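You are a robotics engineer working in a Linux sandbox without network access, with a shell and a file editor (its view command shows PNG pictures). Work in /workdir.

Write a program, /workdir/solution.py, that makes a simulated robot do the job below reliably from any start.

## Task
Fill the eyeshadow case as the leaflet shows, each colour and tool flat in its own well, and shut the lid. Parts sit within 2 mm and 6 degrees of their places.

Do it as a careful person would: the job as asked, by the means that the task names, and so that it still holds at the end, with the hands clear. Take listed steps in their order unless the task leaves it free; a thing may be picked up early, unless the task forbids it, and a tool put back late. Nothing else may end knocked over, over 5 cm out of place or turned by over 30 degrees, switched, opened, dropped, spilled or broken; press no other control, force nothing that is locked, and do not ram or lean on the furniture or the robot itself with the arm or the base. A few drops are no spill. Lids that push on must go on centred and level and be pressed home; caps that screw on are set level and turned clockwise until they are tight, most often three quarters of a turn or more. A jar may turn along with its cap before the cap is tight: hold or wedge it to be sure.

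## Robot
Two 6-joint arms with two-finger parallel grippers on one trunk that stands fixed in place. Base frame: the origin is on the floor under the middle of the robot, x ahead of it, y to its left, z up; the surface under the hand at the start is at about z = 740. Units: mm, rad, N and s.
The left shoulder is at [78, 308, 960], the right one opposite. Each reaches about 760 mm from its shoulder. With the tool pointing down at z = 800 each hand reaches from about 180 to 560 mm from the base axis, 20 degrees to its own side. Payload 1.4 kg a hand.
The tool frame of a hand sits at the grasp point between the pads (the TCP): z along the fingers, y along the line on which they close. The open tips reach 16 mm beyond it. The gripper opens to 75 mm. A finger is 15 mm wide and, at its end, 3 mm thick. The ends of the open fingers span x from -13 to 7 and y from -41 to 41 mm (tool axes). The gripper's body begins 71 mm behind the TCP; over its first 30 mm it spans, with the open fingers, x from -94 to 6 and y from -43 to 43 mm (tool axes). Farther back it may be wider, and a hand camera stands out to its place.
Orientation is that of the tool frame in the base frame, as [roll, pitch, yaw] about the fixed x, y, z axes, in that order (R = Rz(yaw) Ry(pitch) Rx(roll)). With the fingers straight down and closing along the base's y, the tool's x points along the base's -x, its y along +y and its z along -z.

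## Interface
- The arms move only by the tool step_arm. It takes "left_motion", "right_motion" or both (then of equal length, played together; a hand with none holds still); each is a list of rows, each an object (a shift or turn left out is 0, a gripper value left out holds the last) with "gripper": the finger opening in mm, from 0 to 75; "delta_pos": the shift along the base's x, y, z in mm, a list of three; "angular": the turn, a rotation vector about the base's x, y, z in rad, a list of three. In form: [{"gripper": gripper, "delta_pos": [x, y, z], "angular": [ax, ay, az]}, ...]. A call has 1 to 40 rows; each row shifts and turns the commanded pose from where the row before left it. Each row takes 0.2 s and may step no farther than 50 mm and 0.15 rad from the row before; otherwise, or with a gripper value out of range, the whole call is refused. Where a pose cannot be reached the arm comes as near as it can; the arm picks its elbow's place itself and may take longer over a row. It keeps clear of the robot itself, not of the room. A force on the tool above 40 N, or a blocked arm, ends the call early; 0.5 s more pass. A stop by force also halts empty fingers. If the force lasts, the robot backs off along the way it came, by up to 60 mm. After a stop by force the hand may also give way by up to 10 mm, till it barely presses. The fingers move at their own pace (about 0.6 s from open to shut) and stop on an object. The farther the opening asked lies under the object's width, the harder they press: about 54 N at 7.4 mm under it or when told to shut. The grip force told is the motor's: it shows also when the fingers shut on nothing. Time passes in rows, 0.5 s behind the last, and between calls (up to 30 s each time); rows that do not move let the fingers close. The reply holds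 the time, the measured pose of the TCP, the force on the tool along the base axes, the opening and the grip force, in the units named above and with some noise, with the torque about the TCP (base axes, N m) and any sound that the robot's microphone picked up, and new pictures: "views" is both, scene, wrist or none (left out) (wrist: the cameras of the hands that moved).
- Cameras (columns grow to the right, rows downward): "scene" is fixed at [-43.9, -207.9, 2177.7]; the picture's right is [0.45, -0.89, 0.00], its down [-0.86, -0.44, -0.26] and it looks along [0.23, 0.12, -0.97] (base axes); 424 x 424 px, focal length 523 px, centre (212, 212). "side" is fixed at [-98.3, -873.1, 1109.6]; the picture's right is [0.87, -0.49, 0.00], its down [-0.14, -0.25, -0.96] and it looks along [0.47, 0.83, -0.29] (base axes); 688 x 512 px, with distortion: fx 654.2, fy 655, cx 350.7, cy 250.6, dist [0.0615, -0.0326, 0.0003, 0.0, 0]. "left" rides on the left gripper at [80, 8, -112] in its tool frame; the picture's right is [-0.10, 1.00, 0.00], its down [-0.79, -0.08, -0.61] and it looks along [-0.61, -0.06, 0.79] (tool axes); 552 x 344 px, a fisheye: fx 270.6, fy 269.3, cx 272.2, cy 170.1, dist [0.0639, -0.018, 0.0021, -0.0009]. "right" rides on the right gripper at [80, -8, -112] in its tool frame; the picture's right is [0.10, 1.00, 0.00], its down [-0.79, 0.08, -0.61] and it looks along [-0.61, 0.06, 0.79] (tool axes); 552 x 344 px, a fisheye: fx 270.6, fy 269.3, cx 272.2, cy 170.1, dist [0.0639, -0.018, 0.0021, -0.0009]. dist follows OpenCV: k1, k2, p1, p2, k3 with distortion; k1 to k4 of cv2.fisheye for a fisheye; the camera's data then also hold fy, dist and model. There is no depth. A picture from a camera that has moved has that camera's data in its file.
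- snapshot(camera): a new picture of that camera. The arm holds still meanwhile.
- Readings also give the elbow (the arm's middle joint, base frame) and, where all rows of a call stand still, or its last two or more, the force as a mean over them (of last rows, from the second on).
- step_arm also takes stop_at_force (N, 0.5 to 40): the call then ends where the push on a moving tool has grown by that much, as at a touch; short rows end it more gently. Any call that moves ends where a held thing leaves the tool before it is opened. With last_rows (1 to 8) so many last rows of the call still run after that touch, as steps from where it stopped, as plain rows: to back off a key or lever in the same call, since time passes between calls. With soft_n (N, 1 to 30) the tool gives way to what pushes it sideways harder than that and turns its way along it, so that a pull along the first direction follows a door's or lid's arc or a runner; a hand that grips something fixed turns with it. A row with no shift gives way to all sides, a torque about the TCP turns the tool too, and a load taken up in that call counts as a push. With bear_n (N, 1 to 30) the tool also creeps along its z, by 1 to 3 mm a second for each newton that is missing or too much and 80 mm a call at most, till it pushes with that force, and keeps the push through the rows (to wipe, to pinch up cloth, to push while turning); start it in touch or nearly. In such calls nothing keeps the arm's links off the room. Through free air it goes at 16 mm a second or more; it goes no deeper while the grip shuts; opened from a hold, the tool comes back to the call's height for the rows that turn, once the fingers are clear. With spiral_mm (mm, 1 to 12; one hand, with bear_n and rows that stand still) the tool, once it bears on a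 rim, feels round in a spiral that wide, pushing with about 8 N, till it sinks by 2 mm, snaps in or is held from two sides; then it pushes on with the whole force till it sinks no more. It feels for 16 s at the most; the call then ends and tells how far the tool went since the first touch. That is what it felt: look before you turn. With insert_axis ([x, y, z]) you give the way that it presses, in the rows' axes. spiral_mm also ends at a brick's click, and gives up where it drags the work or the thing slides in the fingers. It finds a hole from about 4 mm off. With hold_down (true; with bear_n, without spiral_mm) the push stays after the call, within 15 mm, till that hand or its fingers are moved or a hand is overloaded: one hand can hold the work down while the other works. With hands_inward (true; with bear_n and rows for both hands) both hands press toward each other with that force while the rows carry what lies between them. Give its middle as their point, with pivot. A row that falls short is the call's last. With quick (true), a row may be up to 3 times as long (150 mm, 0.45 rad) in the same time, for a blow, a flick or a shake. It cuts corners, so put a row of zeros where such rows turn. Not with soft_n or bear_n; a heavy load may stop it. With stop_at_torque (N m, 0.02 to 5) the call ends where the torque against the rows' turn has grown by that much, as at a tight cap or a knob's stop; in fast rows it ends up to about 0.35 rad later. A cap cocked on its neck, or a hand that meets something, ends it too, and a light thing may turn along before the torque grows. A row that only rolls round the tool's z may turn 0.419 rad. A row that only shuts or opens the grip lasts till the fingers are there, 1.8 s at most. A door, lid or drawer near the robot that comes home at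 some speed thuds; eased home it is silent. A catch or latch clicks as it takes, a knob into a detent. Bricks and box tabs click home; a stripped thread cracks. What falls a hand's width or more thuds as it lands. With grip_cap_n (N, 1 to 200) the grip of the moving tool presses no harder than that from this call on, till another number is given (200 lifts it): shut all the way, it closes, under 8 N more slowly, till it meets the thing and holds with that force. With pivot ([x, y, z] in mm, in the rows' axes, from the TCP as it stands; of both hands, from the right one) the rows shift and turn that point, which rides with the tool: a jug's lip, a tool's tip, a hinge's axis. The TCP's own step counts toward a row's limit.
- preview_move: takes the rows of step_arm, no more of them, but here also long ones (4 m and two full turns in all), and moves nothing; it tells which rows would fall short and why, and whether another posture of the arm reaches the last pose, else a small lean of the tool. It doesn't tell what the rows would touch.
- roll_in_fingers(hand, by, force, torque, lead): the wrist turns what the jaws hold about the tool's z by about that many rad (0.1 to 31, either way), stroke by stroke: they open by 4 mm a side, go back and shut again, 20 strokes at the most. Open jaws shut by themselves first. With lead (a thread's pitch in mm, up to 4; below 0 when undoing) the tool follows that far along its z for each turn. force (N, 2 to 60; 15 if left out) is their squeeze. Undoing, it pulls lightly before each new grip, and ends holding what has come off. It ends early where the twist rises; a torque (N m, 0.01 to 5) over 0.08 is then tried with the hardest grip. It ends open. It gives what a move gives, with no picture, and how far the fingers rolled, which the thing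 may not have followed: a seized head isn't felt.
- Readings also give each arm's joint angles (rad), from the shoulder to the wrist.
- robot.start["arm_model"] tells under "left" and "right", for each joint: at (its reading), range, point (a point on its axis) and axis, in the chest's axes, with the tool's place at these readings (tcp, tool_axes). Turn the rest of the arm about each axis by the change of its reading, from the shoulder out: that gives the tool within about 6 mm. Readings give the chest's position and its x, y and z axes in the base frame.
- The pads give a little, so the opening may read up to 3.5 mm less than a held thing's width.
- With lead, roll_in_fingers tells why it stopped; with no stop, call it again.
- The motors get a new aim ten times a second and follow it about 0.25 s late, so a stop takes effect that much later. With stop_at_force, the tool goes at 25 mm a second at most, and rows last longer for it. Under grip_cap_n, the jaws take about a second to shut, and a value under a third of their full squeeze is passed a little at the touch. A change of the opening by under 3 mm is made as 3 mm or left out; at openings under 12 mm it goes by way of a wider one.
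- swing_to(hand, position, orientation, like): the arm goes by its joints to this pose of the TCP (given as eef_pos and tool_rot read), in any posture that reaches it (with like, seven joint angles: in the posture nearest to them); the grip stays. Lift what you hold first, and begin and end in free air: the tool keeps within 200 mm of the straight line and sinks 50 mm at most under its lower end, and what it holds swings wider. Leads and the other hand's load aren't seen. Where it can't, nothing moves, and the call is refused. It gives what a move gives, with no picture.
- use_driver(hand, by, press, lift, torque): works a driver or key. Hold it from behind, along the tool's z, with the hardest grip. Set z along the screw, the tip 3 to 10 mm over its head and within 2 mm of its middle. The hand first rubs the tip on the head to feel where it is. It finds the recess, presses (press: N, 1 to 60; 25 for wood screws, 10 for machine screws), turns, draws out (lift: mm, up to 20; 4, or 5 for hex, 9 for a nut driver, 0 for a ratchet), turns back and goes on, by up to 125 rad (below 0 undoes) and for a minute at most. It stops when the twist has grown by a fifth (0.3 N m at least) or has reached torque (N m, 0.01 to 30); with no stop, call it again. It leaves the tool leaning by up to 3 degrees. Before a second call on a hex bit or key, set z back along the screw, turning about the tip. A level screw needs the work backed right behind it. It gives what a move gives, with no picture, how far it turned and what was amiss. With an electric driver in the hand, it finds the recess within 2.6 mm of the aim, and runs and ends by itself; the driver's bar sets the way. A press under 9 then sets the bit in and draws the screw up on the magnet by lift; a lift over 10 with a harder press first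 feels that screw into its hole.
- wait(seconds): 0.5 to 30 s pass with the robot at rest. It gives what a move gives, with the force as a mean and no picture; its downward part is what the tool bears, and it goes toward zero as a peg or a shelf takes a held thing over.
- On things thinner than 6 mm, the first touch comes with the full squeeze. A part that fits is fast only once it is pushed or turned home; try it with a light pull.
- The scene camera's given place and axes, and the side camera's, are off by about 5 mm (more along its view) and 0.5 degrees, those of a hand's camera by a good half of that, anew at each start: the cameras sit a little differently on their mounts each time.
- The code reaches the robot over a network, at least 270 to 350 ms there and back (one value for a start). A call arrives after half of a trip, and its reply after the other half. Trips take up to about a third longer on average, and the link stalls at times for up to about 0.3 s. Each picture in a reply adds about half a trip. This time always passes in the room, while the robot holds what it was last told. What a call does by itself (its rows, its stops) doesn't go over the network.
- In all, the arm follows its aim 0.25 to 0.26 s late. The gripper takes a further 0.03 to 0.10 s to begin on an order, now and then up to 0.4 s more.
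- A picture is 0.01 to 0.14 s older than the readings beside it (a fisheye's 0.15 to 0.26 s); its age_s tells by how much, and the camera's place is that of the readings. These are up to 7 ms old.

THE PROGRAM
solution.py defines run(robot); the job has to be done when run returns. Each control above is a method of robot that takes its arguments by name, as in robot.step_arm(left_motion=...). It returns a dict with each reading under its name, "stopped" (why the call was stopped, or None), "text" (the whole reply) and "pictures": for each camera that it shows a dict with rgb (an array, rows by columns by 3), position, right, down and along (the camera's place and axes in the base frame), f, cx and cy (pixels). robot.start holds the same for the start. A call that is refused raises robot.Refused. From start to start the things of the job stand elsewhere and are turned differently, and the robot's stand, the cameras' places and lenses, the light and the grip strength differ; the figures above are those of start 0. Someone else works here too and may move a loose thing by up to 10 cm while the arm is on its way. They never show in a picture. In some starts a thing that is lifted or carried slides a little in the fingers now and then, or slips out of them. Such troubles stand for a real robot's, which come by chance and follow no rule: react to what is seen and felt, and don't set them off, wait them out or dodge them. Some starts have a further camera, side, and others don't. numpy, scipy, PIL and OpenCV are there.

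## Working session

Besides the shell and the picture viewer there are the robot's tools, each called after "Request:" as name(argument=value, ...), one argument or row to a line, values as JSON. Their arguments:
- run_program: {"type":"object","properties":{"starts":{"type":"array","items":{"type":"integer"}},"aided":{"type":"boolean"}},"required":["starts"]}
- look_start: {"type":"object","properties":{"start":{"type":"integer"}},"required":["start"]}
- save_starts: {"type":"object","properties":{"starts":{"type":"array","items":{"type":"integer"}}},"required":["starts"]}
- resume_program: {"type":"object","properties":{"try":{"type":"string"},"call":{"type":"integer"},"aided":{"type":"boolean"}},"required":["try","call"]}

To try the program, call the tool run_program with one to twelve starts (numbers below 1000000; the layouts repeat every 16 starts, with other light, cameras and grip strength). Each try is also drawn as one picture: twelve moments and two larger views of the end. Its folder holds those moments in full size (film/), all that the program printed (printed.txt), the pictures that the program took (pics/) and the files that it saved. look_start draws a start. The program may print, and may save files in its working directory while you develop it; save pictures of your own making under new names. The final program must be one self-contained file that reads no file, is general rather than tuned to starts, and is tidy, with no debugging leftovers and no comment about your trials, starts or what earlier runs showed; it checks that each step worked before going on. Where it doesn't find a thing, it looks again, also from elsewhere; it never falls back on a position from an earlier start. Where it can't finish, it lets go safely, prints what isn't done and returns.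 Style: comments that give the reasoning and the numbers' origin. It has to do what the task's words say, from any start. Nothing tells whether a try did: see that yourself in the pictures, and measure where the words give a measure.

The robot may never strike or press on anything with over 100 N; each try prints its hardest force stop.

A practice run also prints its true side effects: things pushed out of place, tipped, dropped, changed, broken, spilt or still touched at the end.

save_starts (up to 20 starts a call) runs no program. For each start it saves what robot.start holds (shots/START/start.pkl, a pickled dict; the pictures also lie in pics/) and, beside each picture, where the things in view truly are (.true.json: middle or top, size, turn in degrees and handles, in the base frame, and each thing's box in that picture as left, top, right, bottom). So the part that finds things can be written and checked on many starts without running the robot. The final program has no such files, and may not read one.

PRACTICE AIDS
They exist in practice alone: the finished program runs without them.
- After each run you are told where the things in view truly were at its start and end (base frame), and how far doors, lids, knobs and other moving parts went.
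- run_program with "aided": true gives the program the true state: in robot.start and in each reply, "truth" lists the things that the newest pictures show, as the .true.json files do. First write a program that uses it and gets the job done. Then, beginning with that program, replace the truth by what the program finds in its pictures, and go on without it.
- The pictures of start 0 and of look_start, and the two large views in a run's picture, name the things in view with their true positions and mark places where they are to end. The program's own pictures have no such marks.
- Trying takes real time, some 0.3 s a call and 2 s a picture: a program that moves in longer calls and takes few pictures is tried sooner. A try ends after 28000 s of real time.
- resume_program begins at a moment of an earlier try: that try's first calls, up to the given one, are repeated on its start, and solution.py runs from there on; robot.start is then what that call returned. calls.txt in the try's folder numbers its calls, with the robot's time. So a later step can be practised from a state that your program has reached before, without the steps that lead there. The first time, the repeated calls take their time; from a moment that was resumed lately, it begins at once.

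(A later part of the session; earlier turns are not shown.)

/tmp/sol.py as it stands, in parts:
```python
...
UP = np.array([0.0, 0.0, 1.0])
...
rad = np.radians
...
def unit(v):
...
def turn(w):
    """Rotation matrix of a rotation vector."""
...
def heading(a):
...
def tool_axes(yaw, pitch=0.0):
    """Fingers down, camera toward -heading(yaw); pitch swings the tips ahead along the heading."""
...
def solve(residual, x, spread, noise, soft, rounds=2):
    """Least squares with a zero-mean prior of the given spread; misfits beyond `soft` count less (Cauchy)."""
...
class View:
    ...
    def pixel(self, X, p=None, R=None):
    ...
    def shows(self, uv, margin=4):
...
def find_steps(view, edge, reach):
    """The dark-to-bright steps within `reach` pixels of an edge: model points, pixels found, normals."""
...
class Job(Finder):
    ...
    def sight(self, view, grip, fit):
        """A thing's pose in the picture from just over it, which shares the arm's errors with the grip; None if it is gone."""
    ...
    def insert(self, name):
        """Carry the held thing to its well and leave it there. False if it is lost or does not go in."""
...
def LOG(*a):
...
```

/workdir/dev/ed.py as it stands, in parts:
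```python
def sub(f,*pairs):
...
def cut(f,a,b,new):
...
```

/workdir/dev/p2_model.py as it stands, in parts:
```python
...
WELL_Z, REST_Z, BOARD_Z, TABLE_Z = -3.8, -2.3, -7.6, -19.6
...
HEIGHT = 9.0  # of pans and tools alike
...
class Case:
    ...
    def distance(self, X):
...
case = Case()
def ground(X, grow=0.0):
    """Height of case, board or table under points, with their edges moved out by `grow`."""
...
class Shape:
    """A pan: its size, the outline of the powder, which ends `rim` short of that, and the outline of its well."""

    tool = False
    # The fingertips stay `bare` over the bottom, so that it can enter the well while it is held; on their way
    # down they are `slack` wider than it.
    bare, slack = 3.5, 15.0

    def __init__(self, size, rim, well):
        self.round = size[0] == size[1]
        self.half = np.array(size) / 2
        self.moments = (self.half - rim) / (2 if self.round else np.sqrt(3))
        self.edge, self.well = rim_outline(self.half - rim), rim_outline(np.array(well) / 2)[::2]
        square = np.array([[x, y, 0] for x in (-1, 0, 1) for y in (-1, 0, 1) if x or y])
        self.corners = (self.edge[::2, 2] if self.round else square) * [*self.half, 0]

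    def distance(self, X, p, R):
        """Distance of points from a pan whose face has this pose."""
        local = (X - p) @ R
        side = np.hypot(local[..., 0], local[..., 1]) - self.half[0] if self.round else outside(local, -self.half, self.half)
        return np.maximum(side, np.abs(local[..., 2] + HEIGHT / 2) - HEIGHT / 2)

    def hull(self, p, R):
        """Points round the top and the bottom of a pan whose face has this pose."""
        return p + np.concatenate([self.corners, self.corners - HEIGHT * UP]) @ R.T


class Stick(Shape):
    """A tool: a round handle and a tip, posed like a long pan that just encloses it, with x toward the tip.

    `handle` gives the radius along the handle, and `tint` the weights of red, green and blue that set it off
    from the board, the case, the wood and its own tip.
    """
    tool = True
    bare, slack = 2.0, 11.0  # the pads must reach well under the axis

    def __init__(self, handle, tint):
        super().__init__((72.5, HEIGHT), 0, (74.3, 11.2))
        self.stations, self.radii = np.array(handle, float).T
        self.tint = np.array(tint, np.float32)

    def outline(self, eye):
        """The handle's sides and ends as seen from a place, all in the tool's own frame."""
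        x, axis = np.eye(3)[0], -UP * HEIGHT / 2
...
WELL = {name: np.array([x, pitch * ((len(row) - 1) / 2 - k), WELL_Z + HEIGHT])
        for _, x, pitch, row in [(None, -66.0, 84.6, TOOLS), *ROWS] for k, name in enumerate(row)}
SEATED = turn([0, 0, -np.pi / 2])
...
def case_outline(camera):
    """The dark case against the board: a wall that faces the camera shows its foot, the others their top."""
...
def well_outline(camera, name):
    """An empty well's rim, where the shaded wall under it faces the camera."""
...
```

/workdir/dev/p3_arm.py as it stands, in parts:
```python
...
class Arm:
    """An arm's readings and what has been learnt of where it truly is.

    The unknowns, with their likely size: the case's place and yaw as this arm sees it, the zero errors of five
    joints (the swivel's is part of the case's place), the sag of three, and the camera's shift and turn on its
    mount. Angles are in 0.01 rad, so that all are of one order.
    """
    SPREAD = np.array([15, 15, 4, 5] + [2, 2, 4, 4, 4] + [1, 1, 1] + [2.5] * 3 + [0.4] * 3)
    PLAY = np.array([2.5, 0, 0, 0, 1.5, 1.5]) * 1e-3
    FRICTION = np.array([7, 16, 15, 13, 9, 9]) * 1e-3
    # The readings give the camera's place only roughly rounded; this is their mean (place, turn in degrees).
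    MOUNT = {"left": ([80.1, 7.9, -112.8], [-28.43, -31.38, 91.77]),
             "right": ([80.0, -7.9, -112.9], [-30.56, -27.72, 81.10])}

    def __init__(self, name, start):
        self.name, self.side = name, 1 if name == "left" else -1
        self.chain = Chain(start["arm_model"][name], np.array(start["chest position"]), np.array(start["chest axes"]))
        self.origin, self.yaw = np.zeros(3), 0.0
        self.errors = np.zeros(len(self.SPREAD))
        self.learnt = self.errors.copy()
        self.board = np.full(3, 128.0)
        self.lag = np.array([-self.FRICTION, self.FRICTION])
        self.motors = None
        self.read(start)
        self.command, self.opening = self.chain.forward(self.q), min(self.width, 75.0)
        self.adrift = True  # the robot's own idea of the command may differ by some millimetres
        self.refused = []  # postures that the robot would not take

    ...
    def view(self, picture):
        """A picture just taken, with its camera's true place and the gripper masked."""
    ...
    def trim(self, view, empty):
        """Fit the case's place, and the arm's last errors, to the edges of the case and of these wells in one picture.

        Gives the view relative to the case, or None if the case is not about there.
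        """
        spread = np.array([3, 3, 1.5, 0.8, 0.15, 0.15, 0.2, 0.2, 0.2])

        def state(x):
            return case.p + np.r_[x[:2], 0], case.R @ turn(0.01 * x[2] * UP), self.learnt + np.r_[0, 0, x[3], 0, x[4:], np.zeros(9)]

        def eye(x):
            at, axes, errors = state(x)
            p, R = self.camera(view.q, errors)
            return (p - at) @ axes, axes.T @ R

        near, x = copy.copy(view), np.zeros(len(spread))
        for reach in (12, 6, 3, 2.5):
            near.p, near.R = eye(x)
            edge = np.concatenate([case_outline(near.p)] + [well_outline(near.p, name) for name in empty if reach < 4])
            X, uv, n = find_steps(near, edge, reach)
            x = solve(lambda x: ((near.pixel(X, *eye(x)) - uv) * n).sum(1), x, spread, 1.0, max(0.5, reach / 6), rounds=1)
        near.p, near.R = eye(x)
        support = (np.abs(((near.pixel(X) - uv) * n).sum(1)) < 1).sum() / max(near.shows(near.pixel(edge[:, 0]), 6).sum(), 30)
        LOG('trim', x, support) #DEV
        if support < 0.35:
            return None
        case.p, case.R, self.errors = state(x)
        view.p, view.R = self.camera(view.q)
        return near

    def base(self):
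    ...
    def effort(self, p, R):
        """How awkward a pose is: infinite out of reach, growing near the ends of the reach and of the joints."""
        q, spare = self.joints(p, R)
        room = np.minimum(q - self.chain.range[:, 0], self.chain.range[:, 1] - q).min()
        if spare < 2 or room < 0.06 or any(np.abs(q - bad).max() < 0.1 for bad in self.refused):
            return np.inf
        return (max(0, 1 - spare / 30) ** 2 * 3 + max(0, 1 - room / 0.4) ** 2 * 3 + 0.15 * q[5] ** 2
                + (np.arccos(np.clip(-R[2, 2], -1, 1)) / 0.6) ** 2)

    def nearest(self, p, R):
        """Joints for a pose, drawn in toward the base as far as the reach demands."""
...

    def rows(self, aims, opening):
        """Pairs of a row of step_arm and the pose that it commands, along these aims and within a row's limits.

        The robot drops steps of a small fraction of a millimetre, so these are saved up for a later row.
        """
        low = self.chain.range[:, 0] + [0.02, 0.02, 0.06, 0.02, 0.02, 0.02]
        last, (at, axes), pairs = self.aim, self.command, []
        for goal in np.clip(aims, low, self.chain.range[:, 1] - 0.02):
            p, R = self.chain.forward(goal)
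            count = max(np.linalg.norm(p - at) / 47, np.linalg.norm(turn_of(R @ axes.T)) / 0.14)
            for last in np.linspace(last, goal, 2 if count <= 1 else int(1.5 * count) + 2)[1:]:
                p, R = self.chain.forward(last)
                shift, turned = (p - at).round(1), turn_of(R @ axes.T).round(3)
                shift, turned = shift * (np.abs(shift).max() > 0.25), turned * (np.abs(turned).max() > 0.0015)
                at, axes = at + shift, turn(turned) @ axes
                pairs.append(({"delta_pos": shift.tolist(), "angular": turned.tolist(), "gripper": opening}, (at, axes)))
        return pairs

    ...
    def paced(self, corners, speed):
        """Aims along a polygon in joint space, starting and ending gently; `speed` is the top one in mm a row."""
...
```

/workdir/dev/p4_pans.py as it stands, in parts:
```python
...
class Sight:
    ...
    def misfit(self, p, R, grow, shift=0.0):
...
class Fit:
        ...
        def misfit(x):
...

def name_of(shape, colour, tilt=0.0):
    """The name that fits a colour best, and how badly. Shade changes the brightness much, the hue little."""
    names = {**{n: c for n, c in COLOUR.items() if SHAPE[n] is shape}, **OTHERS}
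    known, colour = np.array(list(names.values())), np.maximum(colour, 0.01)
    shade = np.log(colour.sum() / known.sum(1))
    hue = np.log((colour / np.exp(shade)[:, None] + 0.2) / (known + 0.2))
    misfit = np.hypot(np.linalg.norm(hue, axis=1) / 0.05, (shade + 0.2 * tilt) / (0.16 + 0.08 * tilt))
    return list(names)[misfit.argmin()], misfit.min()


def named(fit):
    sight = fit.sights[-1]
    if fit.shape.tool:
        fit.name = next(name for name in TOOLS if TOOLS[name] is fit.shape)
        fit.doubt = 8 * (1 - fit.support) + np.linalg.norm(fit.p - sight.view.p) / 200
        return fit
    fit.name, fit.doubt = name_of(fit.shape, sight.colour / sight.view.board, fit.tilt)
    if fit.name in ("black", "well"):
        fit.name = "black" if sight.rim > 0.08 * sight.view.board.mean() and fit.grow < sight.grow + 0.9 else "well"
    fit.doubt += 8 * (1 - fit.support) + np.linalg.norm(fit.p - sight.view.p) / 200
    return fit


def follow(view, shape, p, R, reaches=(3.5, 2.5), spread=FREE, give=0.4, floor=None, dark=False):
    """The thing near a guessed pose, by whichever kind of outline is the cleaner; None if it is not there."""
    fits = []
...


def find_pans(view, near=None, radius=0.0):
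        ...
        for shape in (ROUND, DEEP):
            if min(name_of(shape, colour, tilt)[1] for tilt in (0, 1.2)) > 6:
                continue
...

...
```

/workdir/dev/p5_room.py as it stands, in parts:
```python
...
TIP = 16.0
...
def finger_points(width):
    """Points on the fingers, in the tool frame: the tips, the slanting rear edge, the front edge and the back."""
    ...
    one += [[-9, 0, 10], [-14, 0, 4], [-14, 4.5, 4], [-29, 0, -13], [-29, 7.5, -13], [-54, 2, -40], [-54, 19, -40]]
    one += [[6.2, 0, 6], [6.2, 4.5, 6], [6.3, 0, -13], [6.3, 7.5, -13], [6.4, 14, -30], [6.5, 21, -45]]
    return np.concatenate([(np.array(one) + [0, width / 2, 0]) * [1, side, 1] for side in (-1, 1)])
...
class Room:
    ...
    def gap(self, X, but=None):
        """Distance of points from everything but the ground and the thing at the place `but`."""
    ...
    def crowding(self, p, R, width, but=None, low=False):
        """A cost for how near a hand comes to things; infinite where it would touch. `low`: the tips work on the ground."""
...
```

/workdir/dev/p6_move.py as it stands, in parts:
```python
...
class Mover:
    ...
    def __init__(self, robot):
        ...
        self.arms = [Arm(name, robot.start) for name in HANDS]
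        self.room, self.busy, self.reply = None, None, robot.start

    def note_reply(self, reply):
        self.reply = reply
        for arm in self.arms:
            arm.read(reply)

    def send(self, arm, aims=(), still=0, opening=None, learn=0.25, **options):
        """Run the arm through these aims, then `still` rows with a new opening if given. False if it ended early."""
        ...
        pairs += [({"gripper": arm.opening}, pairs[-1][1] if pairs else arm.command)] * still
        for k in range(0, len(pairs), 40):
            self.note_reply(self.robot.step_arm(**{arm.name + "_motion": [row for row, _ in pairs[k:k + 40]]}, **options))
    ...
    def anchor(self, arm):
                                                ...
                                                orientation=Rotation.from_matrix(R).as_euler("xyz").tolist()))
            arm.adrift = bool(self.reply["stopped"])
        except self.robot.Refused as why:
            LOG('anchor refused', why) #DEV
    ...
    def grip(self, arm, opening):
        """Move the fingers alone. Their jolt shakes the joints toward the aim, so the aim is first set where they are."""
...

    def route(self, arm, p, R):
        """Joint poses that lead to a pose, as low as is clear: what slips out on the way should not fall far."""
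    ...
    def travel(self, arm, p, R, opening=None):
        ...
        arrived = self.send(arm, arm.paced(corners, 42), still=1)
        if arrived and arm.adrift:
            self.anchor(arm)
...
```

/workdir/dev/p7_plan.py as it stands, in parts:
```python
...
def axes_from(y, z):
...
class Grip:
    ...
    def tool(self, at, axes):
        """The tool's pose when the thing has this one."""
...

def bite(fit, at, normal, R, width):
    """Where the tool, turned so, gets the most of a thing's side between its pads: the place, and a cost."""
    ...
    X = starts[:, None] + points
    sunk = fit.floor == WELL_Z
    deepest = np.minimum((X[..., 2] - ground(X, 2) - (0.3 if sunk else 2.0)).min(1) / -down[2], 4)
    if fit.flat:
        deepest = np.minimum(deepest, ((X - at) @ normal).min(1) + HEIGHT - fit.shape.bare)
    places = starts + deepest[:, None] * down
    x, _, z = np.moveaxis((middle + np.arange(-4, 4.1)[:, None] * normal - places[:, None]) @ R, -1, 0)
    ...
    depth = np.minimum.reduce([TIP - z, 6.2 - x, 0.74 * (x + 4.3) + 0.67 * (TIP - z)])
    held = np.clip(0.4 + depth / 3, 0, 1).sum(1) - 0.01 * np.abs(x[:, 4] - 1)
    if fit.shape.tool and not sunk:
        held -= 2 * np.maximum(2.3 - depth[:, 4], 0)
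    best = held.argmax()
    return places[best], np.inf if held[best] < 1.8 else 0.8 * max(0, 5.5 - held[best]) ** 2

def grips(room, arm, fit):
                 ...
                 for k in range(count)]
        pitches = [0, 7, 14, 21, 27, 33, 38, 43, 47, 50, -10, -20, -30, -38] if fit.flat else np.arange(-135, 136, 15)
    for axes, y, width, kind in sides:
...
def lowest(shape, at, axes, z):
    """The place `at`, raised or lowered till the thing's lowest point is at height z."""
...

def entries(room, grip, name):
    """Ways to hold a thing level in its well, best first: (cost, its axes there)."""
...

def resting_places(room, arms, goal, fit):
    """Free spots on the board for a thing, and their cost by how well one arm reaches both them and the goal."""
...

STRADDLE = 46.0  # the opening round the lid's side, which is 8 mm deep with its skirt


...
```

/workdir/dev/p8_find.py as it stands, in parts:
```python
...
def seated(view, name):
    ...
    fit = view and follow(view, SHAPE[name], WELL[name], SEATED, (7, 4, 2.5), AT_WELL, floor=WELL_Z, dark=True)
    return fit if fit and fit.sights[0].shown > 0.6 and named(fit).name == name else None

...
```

```bash
cd /workdir/dev; cat e_run.py devtail.py build.py lib.py ed.py; ls
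```

```text
CAP=400
def lid_test(robot,k):
    j=Job(robot); station_only(j,[k]); arm=j.arms[k]
    def pic():
        try: robot.snapshot(camera="side")
        except Exception: robot.snapshot(camera="scene")
    global STRADDLE
    STRADDLE=60.0
    p,R=straddle(arm,LID_OPEN,120,.4)
    out=case.R@np.array([0,arm.side,0.])
    j.travel(arm,p-45*R[:,2]+20*out,R,STRADDLE)
    j.glide(arm,p,R)
    Q=[arm.nearest(*straddle(arm,rad(a),120,.4)) for a in np.linspace(150,40,12)[1:]]
    ok=j.send(arm,arm.paced(Q,12),still=2,learn=0)
    LOG('swept',ok,arm.pose()[0]-straddle(arm,rad(40),120,.4)[0],_S[arm.name+'F']); pic()
    p,R=arm.pose()
    j.glide(arm,p+50*out+20*UP,R,10); pic()
    y=42.3*arm.side
    def over(a):
        tip=HINGE+135*np.array([-np.cos(a),0,np.sin(a)])+[0,y,0]
        R=min((tool_axes(arm.bearing(tip),rad(b)) for b in range(0,45,5)),key=lambda R:arm.effort(tip-TIP*R[:,2],R))
        return tip-TIP*R[:,2],R
    arm.opening=0.0
    p,R=over(rad(85)); here=arm.pose()[0]
    j.send(arm,arm.paced([arm.nearest(np.r_[here[:2],210],R),arm.nearest(np.r_[p[:2],210],R),arm.nearest(p,R)],35),still=1); pic()
    for a0,a1 in ((85,40),(40,20),(20,8)):
        j.send(arm,arm.paced([arm.nearest(*over(rad(a))) for a in np.linspace(a0,a1,5)[1:]],10),still=2,learn=0); pic()
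        LOG('arc',a1,arm.pose()[0]+TIP*arm.pose()[1][:,2],_S[arm.name+'F'])
    p,R=over(0.0)
    for d in (0,5,10,15,20,25,30,35,40,45,50,60):
        j.send(arm,arm.paced([arm.nearest(p-d*UP,R)],5),still=2,learn=0)
        LOG('press',d,arm.pose()[0]+TIP*arm.pose()[1][:,2],j.reply[arm.name+'_mean force'] if arm.name+'_mean force' in j.reply else _S[arm.name+'F'],(arm.aim-arm.motors)*1e3,[k for k in j.reply if 'ound' in k])
        if j.reply['stopped']: break
    pic(); j.glide(arm,p+40*UP,R); j.look(arm); j.look_at(arm,np.array([-70,0,0.]),170,opening=60); j.park(arm); pic()
def k_test(robot,k):
    j=Job(robot); station_only(j,[k]); arm=j.arms[k]; rec=[]
    def note(tag):
        q=arm.motors; p,R=arm.chain.forward(q)
        J=np.array([np.r_[(arm.chain.forward(q+1e-4*e)[0]-p)/1e3,turn_of(arm.chain.forward(q+1e-4*e)[1]@R.T)]/1e-4 for e in np.eye(6)])
        F=np.r_[j.reply.get(arm.name+'_mean force') or j.reply[arm.name+'_contact_force'],j.reply[arm.name+'_moment']]
        rec.append((tag,arm.aim-q,J@F,F,arm.pose())); LOG(tag,'lag',((arm.aim-q)*1e3).round(),'tau',J@F,'F',F[:3],'tip',arm.pose()[0]+TIP*arm.pose()[1][:,2])
    for x,y,pitch in ((-60,-200,0),(150,-180,25)):
        tip=np.array([x,y,BOARD_Z]); R=tool_axes(arm.bearing(tip),rad(pitch)); p=tip-TIP*R[:,2]
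        j.travel(arm,p+20*UP,R,20); j.anchor(arm); j.glide(arm,p+6*UP,R,4); note('free')
        for d in (8,14,20,30,40):
            j.send(arm,arm.paced([arm.nearest(p-d*UP,R)],5),still=3,learn=0); note(f'down{d}')
        base=arm.aim.copy()
        for joint,amp in ((0,.04),(4,.10),(3,.08),(2,.04),(5,.15)):
            for s in (1,-1,0):
                j.send(arm,np.linspace(arm.aim,base+s*amp*np.eye(6)[joint],4)[1:],still=3,learn=0); note(f'j{joint+1} {s}')
        j.glide(arm,p+30*UP,R)
    _pk.dump(rec,open('k.pkl','wb'))
def experiment(robot):
    w=which(robot); LOG('layout',w)
    if w==0: return lid_test(robot,0)
    if w==11: return lid_test(robot,1)
    k_test(robot,1)

# ---- development recorder
import pickle as _pk, traceback as _tb, time as _tm
np.set_printoptions(suppress=True,precision=2,linewidth=250)
_S=dict(n=0,t=0,views=[],f=None,truth={})
def _fmt(a):
    if isinstance(a,(float,np.floating)): return f'{a:.2f}'
    if isinstance(a,(list,tuple)): return '('+' '.join(_fmt(x) for x in a)+')'
    return str(a)
def LOG(*a):
    if _S['f']: _S['f'].write(f"{_S['n']} {_S['t']:.0f} "+' '.join(_fmt(x) for x in a)+'\n'); _S['f'].flush()
class _Rec:
    def __init__(s,r): s._r=r; s.start=r.start; s.Refused=r.Refused
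    def __getattr__(s,k):
        f=getattr(s._r,k)
        def g(**kw):
            if _S['t']>globals().get('CAP',1500): raise KeyboardInterrupt('CAP')
            r=f(**kw); _S['n']+=1; _S['t']=r.get('time_s',_S['t'])
            for h in HANDS:
                if h+'_contact_force' in r: _S[h+'F']=np.round(r[h+'_contact_force'])
            for t in r.get('truth') or []: _S['truth'][t['name']]=t
            odd=[l for l in r['text'].split('\n') if l.strip() and not l.startswith(('left_','right_','chest','time_s','left joints allow','right joints allow','stops so far','truth'))]
            if odd and k!='snapshot': LOG('TEXT',[l[:260] for l in odd])
            return r
        return g
_view=Arm.view
def _v(self,pic):
    v=_view(self,pic); v.call=_S['n']; v.hand=self.name; _S['views'].append(dict(call=_S['n'],hand=self.name,q=v.q,width=v.width,errors=self.errors.copy(),learnt=self.learnt.copy(),board=v.board,case=(case.p.copy(),case.R.copy()),filled=list(_S['job'].room.filled),meta={k:x for k,x in pic.items() if k!='rgb'})); return v
Arm.view=_v
_init=Mover.__init__
def _i(self,robot): _init(self,robot); _S['job']=self
Mover.__init__=_i
_run=run
def run(robot):
    _S['f']=open('log.txt','w'); t=_tm.process_time()
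    try: (globals().get('experiment') or _run)(_Rec(robot))
    except KeyboardInterrupt: LOG('CAP'); print('cap')
    except Exception: LOG(_tb.format_exc()); print(_tb.format_exc()[-500:])
    LOG('END cpu',_tm.process_time()-t)
    j=_S['job']; st={k:v for k,v in robot.start.items() if k!='pictures'}
    _pk.dump(dict(start=st,views=_S['views'],origin=j.arms[0].origin,yaw=j.arms[0].yaw,leaflet=j.room.leaflet if j.room else None,learnt={a.name:a.learnt for a in j.arms},truth=_S['truth']),open('rec.pkl','wb'))
def which(robot):
    "layout number, dev only"
    import sys; sys.path.insert(0,'/workdir')
    best=(1e9,-1)
    for s in range(16):
        st=_pk.load(open(f'/workdir/shots/{s}/start.pkl','rb'))
        best=min(best,(np.abs(np.array(st['left_eef_pos'])-robot.start['left_eef_pos']).sum()+np.abs(np.array(st['right_eef_pos'])-robot.start['right_eef_pos']).sum(),s))
    return best[1]
def station_only(j,hands,survey=False):
    for arm in j.arms: j.park(arm)
    p,yaw,leaflet,score=find_station(j.robot.snapshot(camera="scene")["pictures"]["scene"])
    for arm in j.arms: arm.origin,arm.yaw=p,yaw
    j.room=Room(leaflet,[arm.base() for arm in j.arms])
    for k in hands: j.calibrate(j.arms[k])
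import glob,sys,re,os
os.chdir(os.path.dirname(os.path.abspath(__file__)))
src=''.join(open(f).read() for f in sorted(glob.glob('p[0-9]_*.py')))
if 'final' in sys.argv: src=''.join(l for l in src.splitlines(True) if '#DEV' not in l)
else: src+=open('devtail.py').read()+''.join(open(f).read() for f in sys.argv[1:])
compile(src,'s','exec'); open('../solution.py','w').write(src); print(len(src.splitlines()),'lines')
import glob,os,pickle,sys,time
HERE=os.path.dirname(os.path.abspath(__file__))
SRC=''.join(open(f).read() for f in sorted(glob.glob(HERE+'/p[0-9]_*.py')))
SRC+=open(HERE+'/devtail.py').read()
open('/tmp/sol.py','w').write(SRC)
exec(compile(SRC,'/tmp/sol.py','exec'))
from mont import mont
np.set_printoptions(suppress=True,precision=2,linewidth=220)
def gam(rgb,s=1,g=.65): return cv2.resize((255*(np.clip(rgb,0,255)/255)**g).astype('u1'),None,fx=s,fy=s,interpolation=cv2.INTER_CUBIC)
def dots(im,uv,s=1,c=(0,255,0),r=1):
    for q in np.reshape(uv,(-1,2)):
        if np.abs(q).max()<5000: cv2.circle(im,tuple(np.round((q+.5)*s-.5).astype(int).tolist()),r,c,-1)
    return im
def loadviews():
    O=pickle.load(open(HERE+'/views.pkl','rb')); out={}
    for k,(o,e,V) in O.items():
        out[k]=[]
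        for d in V:
            v=View.__new__(View); v.__dict__.update(d); v.rgb=v.rgb.astype('f4'); v.grey=v.rgb.mean(2); out[k].append(v)
    return out
def ortho(V,z,x0,x1,y0,y1,res):
    X,Y=np.meshgrid(np.arange(x1,x0,-res),np.arange(y1,y0,-res),indexing='ij'); P=np.stack([X,Y,X*0+z],-1); im=np.zeros(P.shape,'f4'); best=np.full(X.shape,1e9)
    for v in V:
        uv=v.pixel(P); d=np.linalg.norm(P-v.p,axis=-1)**2/(v.p[2]-z); ok=v.shows(uv,8)&(d<best)&(np.linalg.norm(uv-v.c,axis=-1)<290); im[ok]=v.sample(v.rgb,uv)[ok]; best[ok]=d[ok]
    return im
def grid(im,x1,y1,res,step=50,c=(255,0,0)):
    for x in range(int(x1//step*step),int(x1-im.shape[0]*res),-step):
        cv2.putText(im,str(x),(2,int((x1-x)/res)-2),0,.4,c)
        for y in range(int(y1//step*step),int(y1-im.shape[1]*res),-step): cv2.drawMarker(im,(int(round((y1-y)/res)),int(round((x1-x)/res))),c,0,7)
    for y in range(int(y1//step*step),int(y1-im.shape[1]*res),-step): cv2.putText(im,str(y),(int((y1-y)/res),12),0,.4,c)
    return im
def loadrun(d):
    """views of a run by call, with arms"""
    from PIL import Image
    d='/workdir/runs/'+d; r=pickle.load(open(d+'/rec.pkl','rb'))
    arms={h:Arm(h,r['start']) for h in HANDS}
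    fs=sorted([f for f in os.listdir(d+'/pics') if f.endswith(('left.png','right.png')) and not f.startswith('000')],key=lambda f:int(f.split('_')[0]))
    if len(fs)!=len(r['views']):
        import json
        keep=[]; k=0
        for v in r['views']:
            while np.abs(np.array(json.load(open(d+'/pics/'+fs[k][:-3]+'json'))['position'])-v['meta']['position']).max()>1e-3: k+=1
            keep.append(fs[k]); k+=1
        fs=keep
    for a in arms.values(): a.origin,a.yaw=r['origin'],r['yaw']; a.learnt=r['learnt'][a.name]; a.errors=a.learnt.copy()
    idx={v['call']:(v,f) for v,f in zip(r['views'],fs)}
    def get(call,learnt=True):
        v,f=idx[call]; a=arms[v['hand']]; a.errors=a.learnt.copy() if learnt else v['errors'].copy()
        a.q=v['q']; a.width=v['width']; a.board=v['board']
        w=View(dict(v['meta'],rgb=np.array(Image.open(d+'/pics/'+f).convert('RGB')))); w.q,w.width,w.board,w.call=v['q'],v['width'],v['board'],call
        a.place(w); case.p,case.R=v.get('case',(np.zeros(3),np.eye(3))); return a,w
    return r,get,list(idx)
def well_dots():
    out=[]
    for n,w in WELL.items():
        if SHAPE[n].round: out+=[w*[1,1,0]+14.43*heading(a) for a in np.arange(24)*np.pi/12]
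        else: out+=[w*[1,1,0]+[x,y,0] for x in (-14.85,14.85) for y in np.linspace(-25.5,25.5,9)]+[w*[1,1,0]+[x,y,0] for y in (-25.5,25.5) for x in np.linspace(-14.85,14.85,7)]
    return np.array(out)
def sub(f,*pairs):
    s=open(f).read()
    for a,b in zip(pairs[::2],pairs[1::2]):
        assert s.count(a)==1,(f,a,s.count(a)); s=s.replace(a,b)
    open(f,'w').write(s)
def cut(f,a,b,new):
    s=open(f).read(); i=s.index(a); j=s.index(b,i) if b else len(s); open(f,'w').write(s[:i]+new+s[j:])
ba.pkl
build.py
cal.pkl
cam.py
caseba.py
devtail.py
e_drift.py
e_mix.py
e_run.py
e_spiral.py
e_step.py
ed.py
ex3.py
ex4.py
exh.py
exhead.py
fba.py
fing.py
kfit.py
kin.py
lib.py
mine.py
mine2.py
mine3.py
mkviews.py
mont.py
p1_core.py
p2_model.py
p3_arm.py
p4_pans.py
p5_room.py
p6_move.py
p7_plan.py
p8_find.py
p9_job.py
prof.py
rows.pkl
t_cal.py
t_cal2.py
t_casemove.py
t_col.py
t_joint.py
t_k.py
t_lid.py
t_pan.py
t_plan.py
t_rows.py
t_sit.py
t_tmp.py
t_tmp2.py
t_tool.py
t_trim.py
t_v.py
t_wells.py
views.pkl
```

View /workdir/v/lid.png

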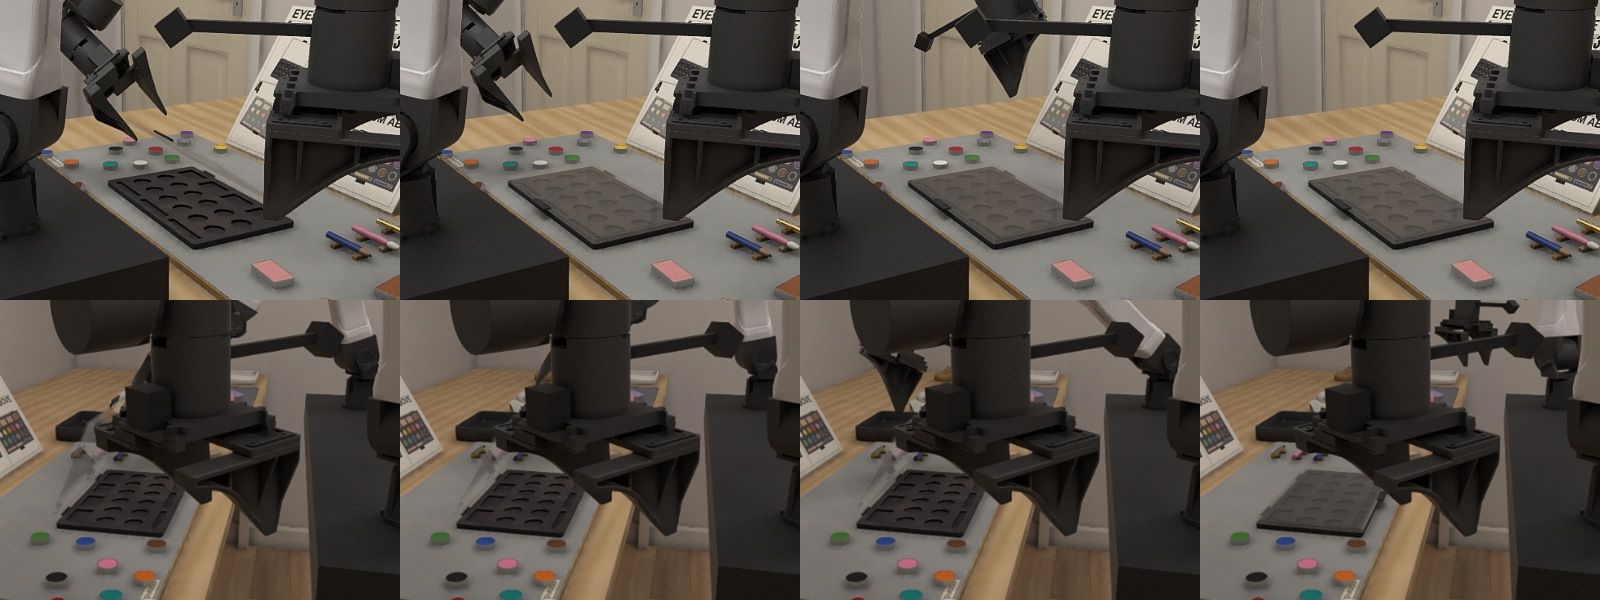

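View /workdir/v/a.png

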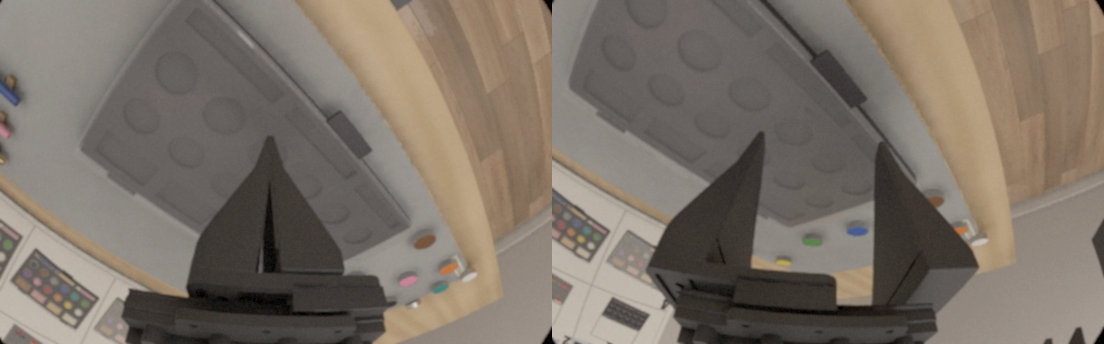

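```bash
cd /workdir && rm -rf dev_013 && cp -r dev dev_013 && rm -f dev_013/*.pkl && cd dev && cat t_plan.py && cat > /tmp/e1.py <<'EOF'
import sys; sys.path.insert(0,'/workdir/dev')
from ed import *
# ---- p2
sub('p2_model.py','''    # The fingertips stay `bare` over the bottom, so that it can enter the well while it is held; on their way
    # down they are `slack` wider than it.
    bare, slack = 3.5, 15.0
''','''    slack = 15.0  # on their way down the fingers are so much wider than the thing
''','''    bare, slack = 2.0, 11.0  # the pads must reach well under the axis
''','''    slack = 13.0
''')
# ---- p3
sub('p3_arm.py','''    FRICTION = np.array([7, 16, 15, 13, 9, 9]) * 1e-3
''','''    FRICTION = np.array([7, 16, 15, 13, 9, 9]) * 1e-3  # rad by which each joint trails its aim
    STIFFNESS = np.array([75, 75, 75, 10, 10, 10]) * 1e3  # N mm per rad between aim and joint
''','''        self.refused = []''','''        self.steps = 0  # rows since the two were last made to agree
        self.refused = []''',
'''        near, x = copy.copy(view), np.zeros(len(spread))
        for reach in (12, 6, 3, 2.5):
            near.p, near.R = eye(x)
            edge = np.concatenate([case_outline(near.p)] + [well_outline(near.p, name) for name in empty if reach < 4])
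            X, uv, n = find_steps(near, edge, reach)
            x = solve(lambda x: ((near.pixel(X, *eye(x)) - uv) * n).sum(1), x, spread, 1.0, max(0.5, reach / 6), rounds=1)
        near.p, near.R = eye(x)
        support = (np.abs(((near.pixel(X) - uv) * n).sum(1)) < 1).sum() / max(near.shows(near.pixel(edge[:, 0]), 6).sum(), 30)
        LOG('trim', x, support) #DEV
        if support < 0.35:
            return None
''','''        def attempt(reaches):
            x = np.zeros(len(spread))
            for reach in reaches:
                near.p, near.R = eye(x)
                edge = np.concatenate([case_outline(near.p)] + [well_outline(near.p, name) for name in empty if reach < 4])
                X, uv, n = find_steps(near, edge, reach)
                x = solve(lambda x: ((near.pixel(X, *eye(x)) - uv) * n).sum(1), x, spread, 1.0, max(0.5, reach / 6), rounds=1)
            hits = (np.abs(((near.pixel(X, *eye(x)) - uv) * n).sum(1)) < 1).sum()
            return hits / max(near.shows(near.pixel(edge[:, 0]), 6).sum(), 30), x

        # A wide search may lock on to the bright things just inside the edge, a narrow one may miss the edge.
        near = copy.copy(view)
        support, x = max(map(attempt, ((5, 3, 2.5), (8, 5, 3, 2.5), (14, 7, 3, 2.5))), key=lambda found: found[0])
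        near.p, near.R = eye(x)
        LOG('trim', x, support) #DEV
        if support < 0.5:
            return None
''','''max(0, 1 - spare / 30) ** 2 * 3''','''max(0, 1 - spare / 40) ** 2 * 5''',
'''    def rows(self, aims, opening):''','''    def levers(self, point):
        """How a point that rides with the tool moves with each joint, in mm per rad."""
        p, R = self.pose()
        moved = [self.pose(self.q + 1e-4 * e) for e in np.eye(6)]
        return np.array([at + axes @ ((point - p) @ R) - point for at, axes in moved]) / 1e-4

    def rows(self, aims, opening):''',
'''> 0.25), turned * (np.abs(turned).max() > 0.0015)''','''> 0.45), turned * (np.abs(turned).max() > 0.0025)''')
# ---- p4
sub('p4_pans.py','''def name_of(shape, colour, tilt=0.0):
    """The name that fits a colour best, and how badly. Shade changes the brightness much, the hue little."""
''','''def misfits(shape, colour, dim=0.0):
    """How badly each name fits a colour. Shade changes the hue little, the brightness much, the more so by `dim`."""
''','''    misfit = np.hypot(np.linalg.norm(hue, axis=1) / 0.05, (shade + 0.2 * tilt) / (0.16 + 0.08 * tilt))
    return list(names)[misfit.argmin()], misfit.min()
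''','''    return dict(zip(names, np.hypot(np.linalg.norm(hue, axis=1) / 0.05, (shade + 0.2 * dim) / (0.16 + 0.08 * dim))))
''','''    fit.name, fit.doubt = name_of(fit.shape, sight.colour / sight.view.board, fit.tilt)
''','''    fit.misfits = misfits(fit.shape, sight.colour / sight.view.board, max(fit.tilt, 1.0 * (case.distance(fit.p) < 0)))
    fit.name, fit.doubt = min(fit.misfits.items(), key=lambda item: item[1])
''','''min(name_of(shape, colour, tilt)[1] for tilt in (0, 1.2)) > 6''','''min(min(misfits(shape, colour, dim).values()) for dim in (0, 1.2)) > 6''',
'''def follow(view,''','''def may_be(fit, name):
    """Whether a face could have this colour. In the hand's shadow white, grey and bare metal look much alike."""
    return named(fit).name == name or not fit.shape.tool and name != "black" and fit.misfits[name] < min(fit.misfits.values()) + 1.8


def follow(view,''')
# ---- p5
sub('p5_room.py','''    one += [[6.2, 0, 6], [6.2, 4.5, 6],''','''    one += [[6.2, 0, 11], [6.2, 0, 6], [6.2, 4.5, 6], [6.2, 0, -1],''')
# ---- p6
sub('p6_move.py','''        self.room, self.busy, self.reply = None, None, robot.start
''','''        self.room, self.busy, self.reply, self.clicked = None, None, robot.start, False
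''','''        self.reply = reply
''','''        self.reply = reply
        self.clicked |= "click" in reply["text"]
''','''        for k in range(0, len(pairs), 40):''','''        arm.steps += len(pairs)
        for k in range(0, len(pairs), 40):''','''            arm.adrift = bool(self.reply["stopped"])
''','''            arm.adrift, arm.steps = bool(self.reply["stopped"]), 0
''','''        if arrived and arm.adrift:''','''        if arrived and (arm.adrift or arm.steps > 150 and arm.opening > arm.width - 2):''',
'''    def route(self, arm, p, R):''','''    def drag(self, arm, point, shift, press, pull):
        """Slide a point that touches the case by a few mm, and end with these forces (N) downward and onward.

        The wrist's two soft joints make the shift, and the shoulder bears down. The other joints only take their
        share of the load, and so stay where their friction holds them.
        """
        levers, move = arm.levers(point), np.zeros(6)
        move[3:5] = np.linalg.solve(levers[3:5, :2].T, shift[:2])
        move[1] = -(move @ levers)[2] / levers[1, 2]
        lead = arm.lead(np.r_[0, -levers[1, 2], 0, move[3:5] / 4, 0])
        pressing = arm.motors + lead * [1, 1, 1, 0, 0, 1] + levers @ (-press * UP) / arm.STIFFNESS
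        goal = arm.motors + move + lead + levers @ (pull * unit(shift) - press * UP) / arm.STIFFNESS
        return self.send(arm, np.linspace(pressing, goal, 8), still=2, learn=0)

    def track(self, arm, poses, speed):
        """Follow a path closely, with allowance for friction all along it."""
        way = np.array([arm.nearest(*pose) for pose in poses])
        return self.send(arm, arm.paced(list(way + arm.lead(np.gradient(way, axis=0))), speed), still=1, learn=0)

    def route(self, arm, p, R):''')
# ---- p7
sub('p7_plan.py','''def bite(fit, at, normal, R, width):''','''def grounded(fit):
    """A thing that lies about level on firm ground is taken with the fingertips set on that ground.

    That fixes their height far better than the arm can in the air.
    """
    return fit.tilt < 0.26 and fit.floor <= 0


def bite(fit, at, normal, R, width):''','''    sunk = fit.floor == WELL_Z
    deepest = np.minimum((X[..., 2] - ground(X, 2) - (0.3 if sunk else 2.0)).min(1) / -down[2], 4)
    if fit.flat:
        deepest = np.minimum(deepest, ((X - at) @ normal).min(1) + HEIGHT - fit.shape.bare)
''','''    gap, limit = (0, 12) if grounded(fit) else (2, 2 if fit.flat else 4)
    deepest = np.minimum((X[..., 2] - ground(X, 2) - gap).min(1) / -down[2], limit)
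''','''    held = np.clip(0.4 + depth / 3, 0, 1).sum(1) - 0.01 * np.abs(x[:, 4] - 1)
    if fit.shape.tool and not sunk:
''','''    held = np.clip(0.4 + depth / 3, 0, 1).sum(1) - 0.01 * np.abs(x[:, 4] - 1)
    if fit.shape.tool and fit.floor != WELL_Z:
''','''0.8 * max(0, 5.5 - held[best]) ** 2''','''0.4 * max(0, 7 - held[best]) ** 2''',
'''if fit.flat else np.arange(-135, 136, 15)''','''if fit.tilt < 0.26 else np.arange(-135, 136, 15)''')
cut('p7_plan.py','def entries(room, grip, name):','def resting_places(','''class Entry:
    """A way into a well, which leaves a thing only 0.9 mm of play: less than the arm's scatter.

    So the thing comes down tilted by `slope` and some mm short, where its low edge cannot miss the well, and is
    then drawn `ahead` till that edge meets the wall. Let go there, it drops in. All is relative to the case.
    """

    def __init__(self, grip, name, level, slope, ahead):
        self.axes, self.ahead = turn(np.cross(UP, slope)) @ level, unit(ahead)
        at = lowest(grip.shape, WELL[name] + HEIGHT * self.axes[:, 2], self.axes, 0.0)
        p, R = grip.tool(at, self.axes)
        # The edge dips till the fingertips meet the case, or the thing's underside the rim.
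        self.dip = min((p + finger_points(grip.width) @ R.T)[:, 2].min(), 3.3)
        self.at = at - self.dip * UP
        self.cost = 1.5 * max(0, 3.2 - self.dip) ** 2 + 4 * np.linalg.norm(slope) if self.dip > 1.5 else np.inf

    def pose(self, short=0.0):
        return case.pose(self.at - short * self.ahead, self.axes)


SHORT = 4.2


def entries(room, grip, name):
    """Ways to bring a held thing into its well, best first."""
    shape, arm, seat, found = grip.shape, grip.arm, case.seat(name)[0], []
    closing = grip.axes[1]
    if shape.round:
        spins = arm.bearing(seat) - np.arctan2(case.R[1, 0], case.R[0, 0]) + rad([0, -20, 20, -45, 45, -70, 70, -90, 90])
        ways = [(turn(UP * (spin + np.pi / 2 - np.arctan2(closing[1], closing[0]))), [rad(a) * heading(spin) * way for a in (13, 16)],
                 heading(spin) * way) for spin in spins for way in (-1, 1)]
    elif shape.tool:
        ways = [(SEATED, [-rad(a) * SEATED[:, 0] for a in (6, 8, 10, 12, 14, 16)], -SEATED[:, 0])]
    else:
        # A corner goes first. The drop from finger to finger is the smaller one, as it lowers a fingertip.
        drops = [np.where(np.abs(closing[:2]) > 0.7, 3.0, drop) / (2 * shape.half) for drop in (4.5, 6.0, 7.5)]
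        ways = [(level, [level[:, :2] @ (drop * (a, b)) for drop in drops], level[:, :2] @ (a, b))
                for level in (SEATED, SEATED.T) for a in (-1, 1) for b in (-1, 1)]
    for level, slopes, ahead in ways:
        entry = min((Entry(grip, name, level, slope, ahead) for slope in slopes), key=lambda e: e.cost)
        entry.cost += arm.effort(*grip.tool(*entry.pose())) if entry.cost < np.inf else 0
        found.append(entry)
    best = np.inf
    for entry in sorted(found, key=lambda e: e.cost):
        entry.cost += np.inf if entry.cost >= best else max(
            room.crowding(*grip.tool(*entry.pose(short)), grip.width + slack, seat, low=True) for short, slack in ((SHORT, 0), (0, 10)))
        best = min(best, entry.cost)
    return sorted((e for e in found if e.cost < np.inf), key=lambda e: e.cost)


''')
sub('p7_plan.py','''STRADDLE = 46.0  # the opening round the lid's side, which is 8 mm deep with its skirt
''','''def shoves(room, arm, fit):
    """Ways to push a flat thing that lies too far off for a grip: (cost, the tool's places at both ends, its axes).

    A push is worth as much as it gains toward the arm, together with a second push straight inward. So a thing
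    behind the board's edge is first sent round its corner.
    """
    size, lengths = np.linalg.norm(fit.shape.corners, axis=1).max(), np.arange(0, 81, 5.0)

    def free(start, way):
        X = start + lengths[1:, None] * way
        # What it nearly touches already may stay that near; fingers need room beside it in the end.
        clear = (ground(X, size - 1) <= fit.floor) & (ground(X) >= fit.floor)
        clear &= room.gap(X, fit.p) > min(size + 6, room.gap(start[None], fit.p)[0] - 1)
        return lengths[:np.argmin(np.r_[clear, False]) + 1]

    def remoteness(p):
        walled = (ground(p, size + 8) > fit.floor) + (room.gap(p[None], fit.p)[0] < size + 15)
        return max(np.linalg.norm((p - arm.base())[:2]), 630) + 10 * walled

    bearing = arm.bearing(fit.p)
    for way in map(heading, bearing + np.arange(3, 14) * np.pi / 8):
        options = []
        for length in free(fit.p, way)[2:]:
            end = fit.p + length * way
            inward = -heading(arm.bearing(end))
            left = min(remoteness(end + more * inward) + 12 * (more > 0) for more in free(end, inward)[::2])
            options.append((left + 0.1 * length - remoteness(fit.p), length))
        gain, length = min(options, default=(0, 0))
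        for pitch in rad([20, 30, 38, 44, 48, 52, 55]) if gain < -5 else ():
            # A flat face of the shut fingers, their front or a back, stands square to the push.
            z = tool_axes(bearing, pitch)[:, 2]
            face = unit(way - UP * (way @ z) / z[2])
            for y in (face, -face, np.cross(z, face)):
                R = axes_from(y, z)
                tips = (finger_points(0) @ R.T)[finger_points(0)[:, 2] == TIP]
                p = fit.p - way * (size + 7 + 6 * max(0, -face[2]) + (tips @ way).max())
                p = p - np.cross(UP, way) * (tips @ np.cross(UP, way)).mean() + UP * (fit.floor - tips[:, 2].min() - p[2])
                end = p + (length + 7) * way
                cost = gain / 6 + arm.effort(p, R) + 0.3 * arm.effort(end, R)
                if cost < np.inf and all(tip_height(at, R, 0) > -0.5 for at in (p, end)):
                    cost += max(room.crowding(at, R, 0, fit.p, low=True) for at in np.linspace(p, end, 4))
                    yield cost, p, end, R


def tip_height(p, R, width):
    """How far the fingers are from the ground under them."""
    X = p + finger_points(width) @ R.T
    return (X[:, 2] - ground(X)).min()


STRADDLE = 60.0  # the opening round the lid's side, which is 8 mm deep with its skirt
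''')
# ---- p8
sub('p8_find.py','''fit.sights[0].shown > 0.6 and named(fit).name == name else None''','''fit.sights[0].shown > 0.6 and may_be(fit, name) else None''')
EOF
python3 /tmp/e1.py
```

```text
from lib import *
import json
sys.path.insert(0,'..')
from tr import truth
class FakeRobot: pass
for s in map(int,sys.argv[1:]):
    S=pickle.load(open(f'../shots/{s}/start.pkl','rb')); r=FakeRobot(); r.start=S; j=Job(r)
    p,yaw,leaf,sc=find_station(S['pictures']['scene'])
    for a in j.arms: a.origin,a.yaw=p,yaw
    j.room=Room(leaf,[a.base() for a in j.arms]); T=truth(s); F={}
    for n,t in T.items():
        n=n.replace(' eyeshadow pan','').replace('deep ','').replace(' pan',''); c=turn([0,0,-yaw])@(np.array(t['centre'])-p); c[2]+=.5
        if t['tilt']>3: continue
        f=Fit.__new__(Fit); f.shape=SHAPE[n]; f.R=turn([0,0,rad(t['yaw'])-yaw]); f.p=c+4.5*UP; f.flat=True; f.floor=f.p[2]-9; f.name=n; f.tilt=0; F[n]=f
    for n,x in (('pencil',86.3),('applicator',131.8),('brush',177)):
        f=Fit.__new__(Fit); f.shape=SHAPE[n]; f.R=turn([0,0,-np.pi/2]); f.p=np.array([x,-236.5,6.7]); f.flat=True; f.floor=REST_Z; f.name=n; F[n]=f
    j.room.loose=list(F.values()); out=[]
    for n,f in F.items():
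        t=time.time()
        try: g,d=j.plan(f); out.append(f"{n[:3]}:{g.arm.name[0]}{g.kind[1]}{'' if d else '*'}"+(f"({g.cost:.0f})" if g.cost>2 else ''))
        except (AttributeError,TypeError) as e: out.append(f'{n}:NONE{f.p.round()}')
    print(s,p,round(yaw,2),' '.join(out))
```

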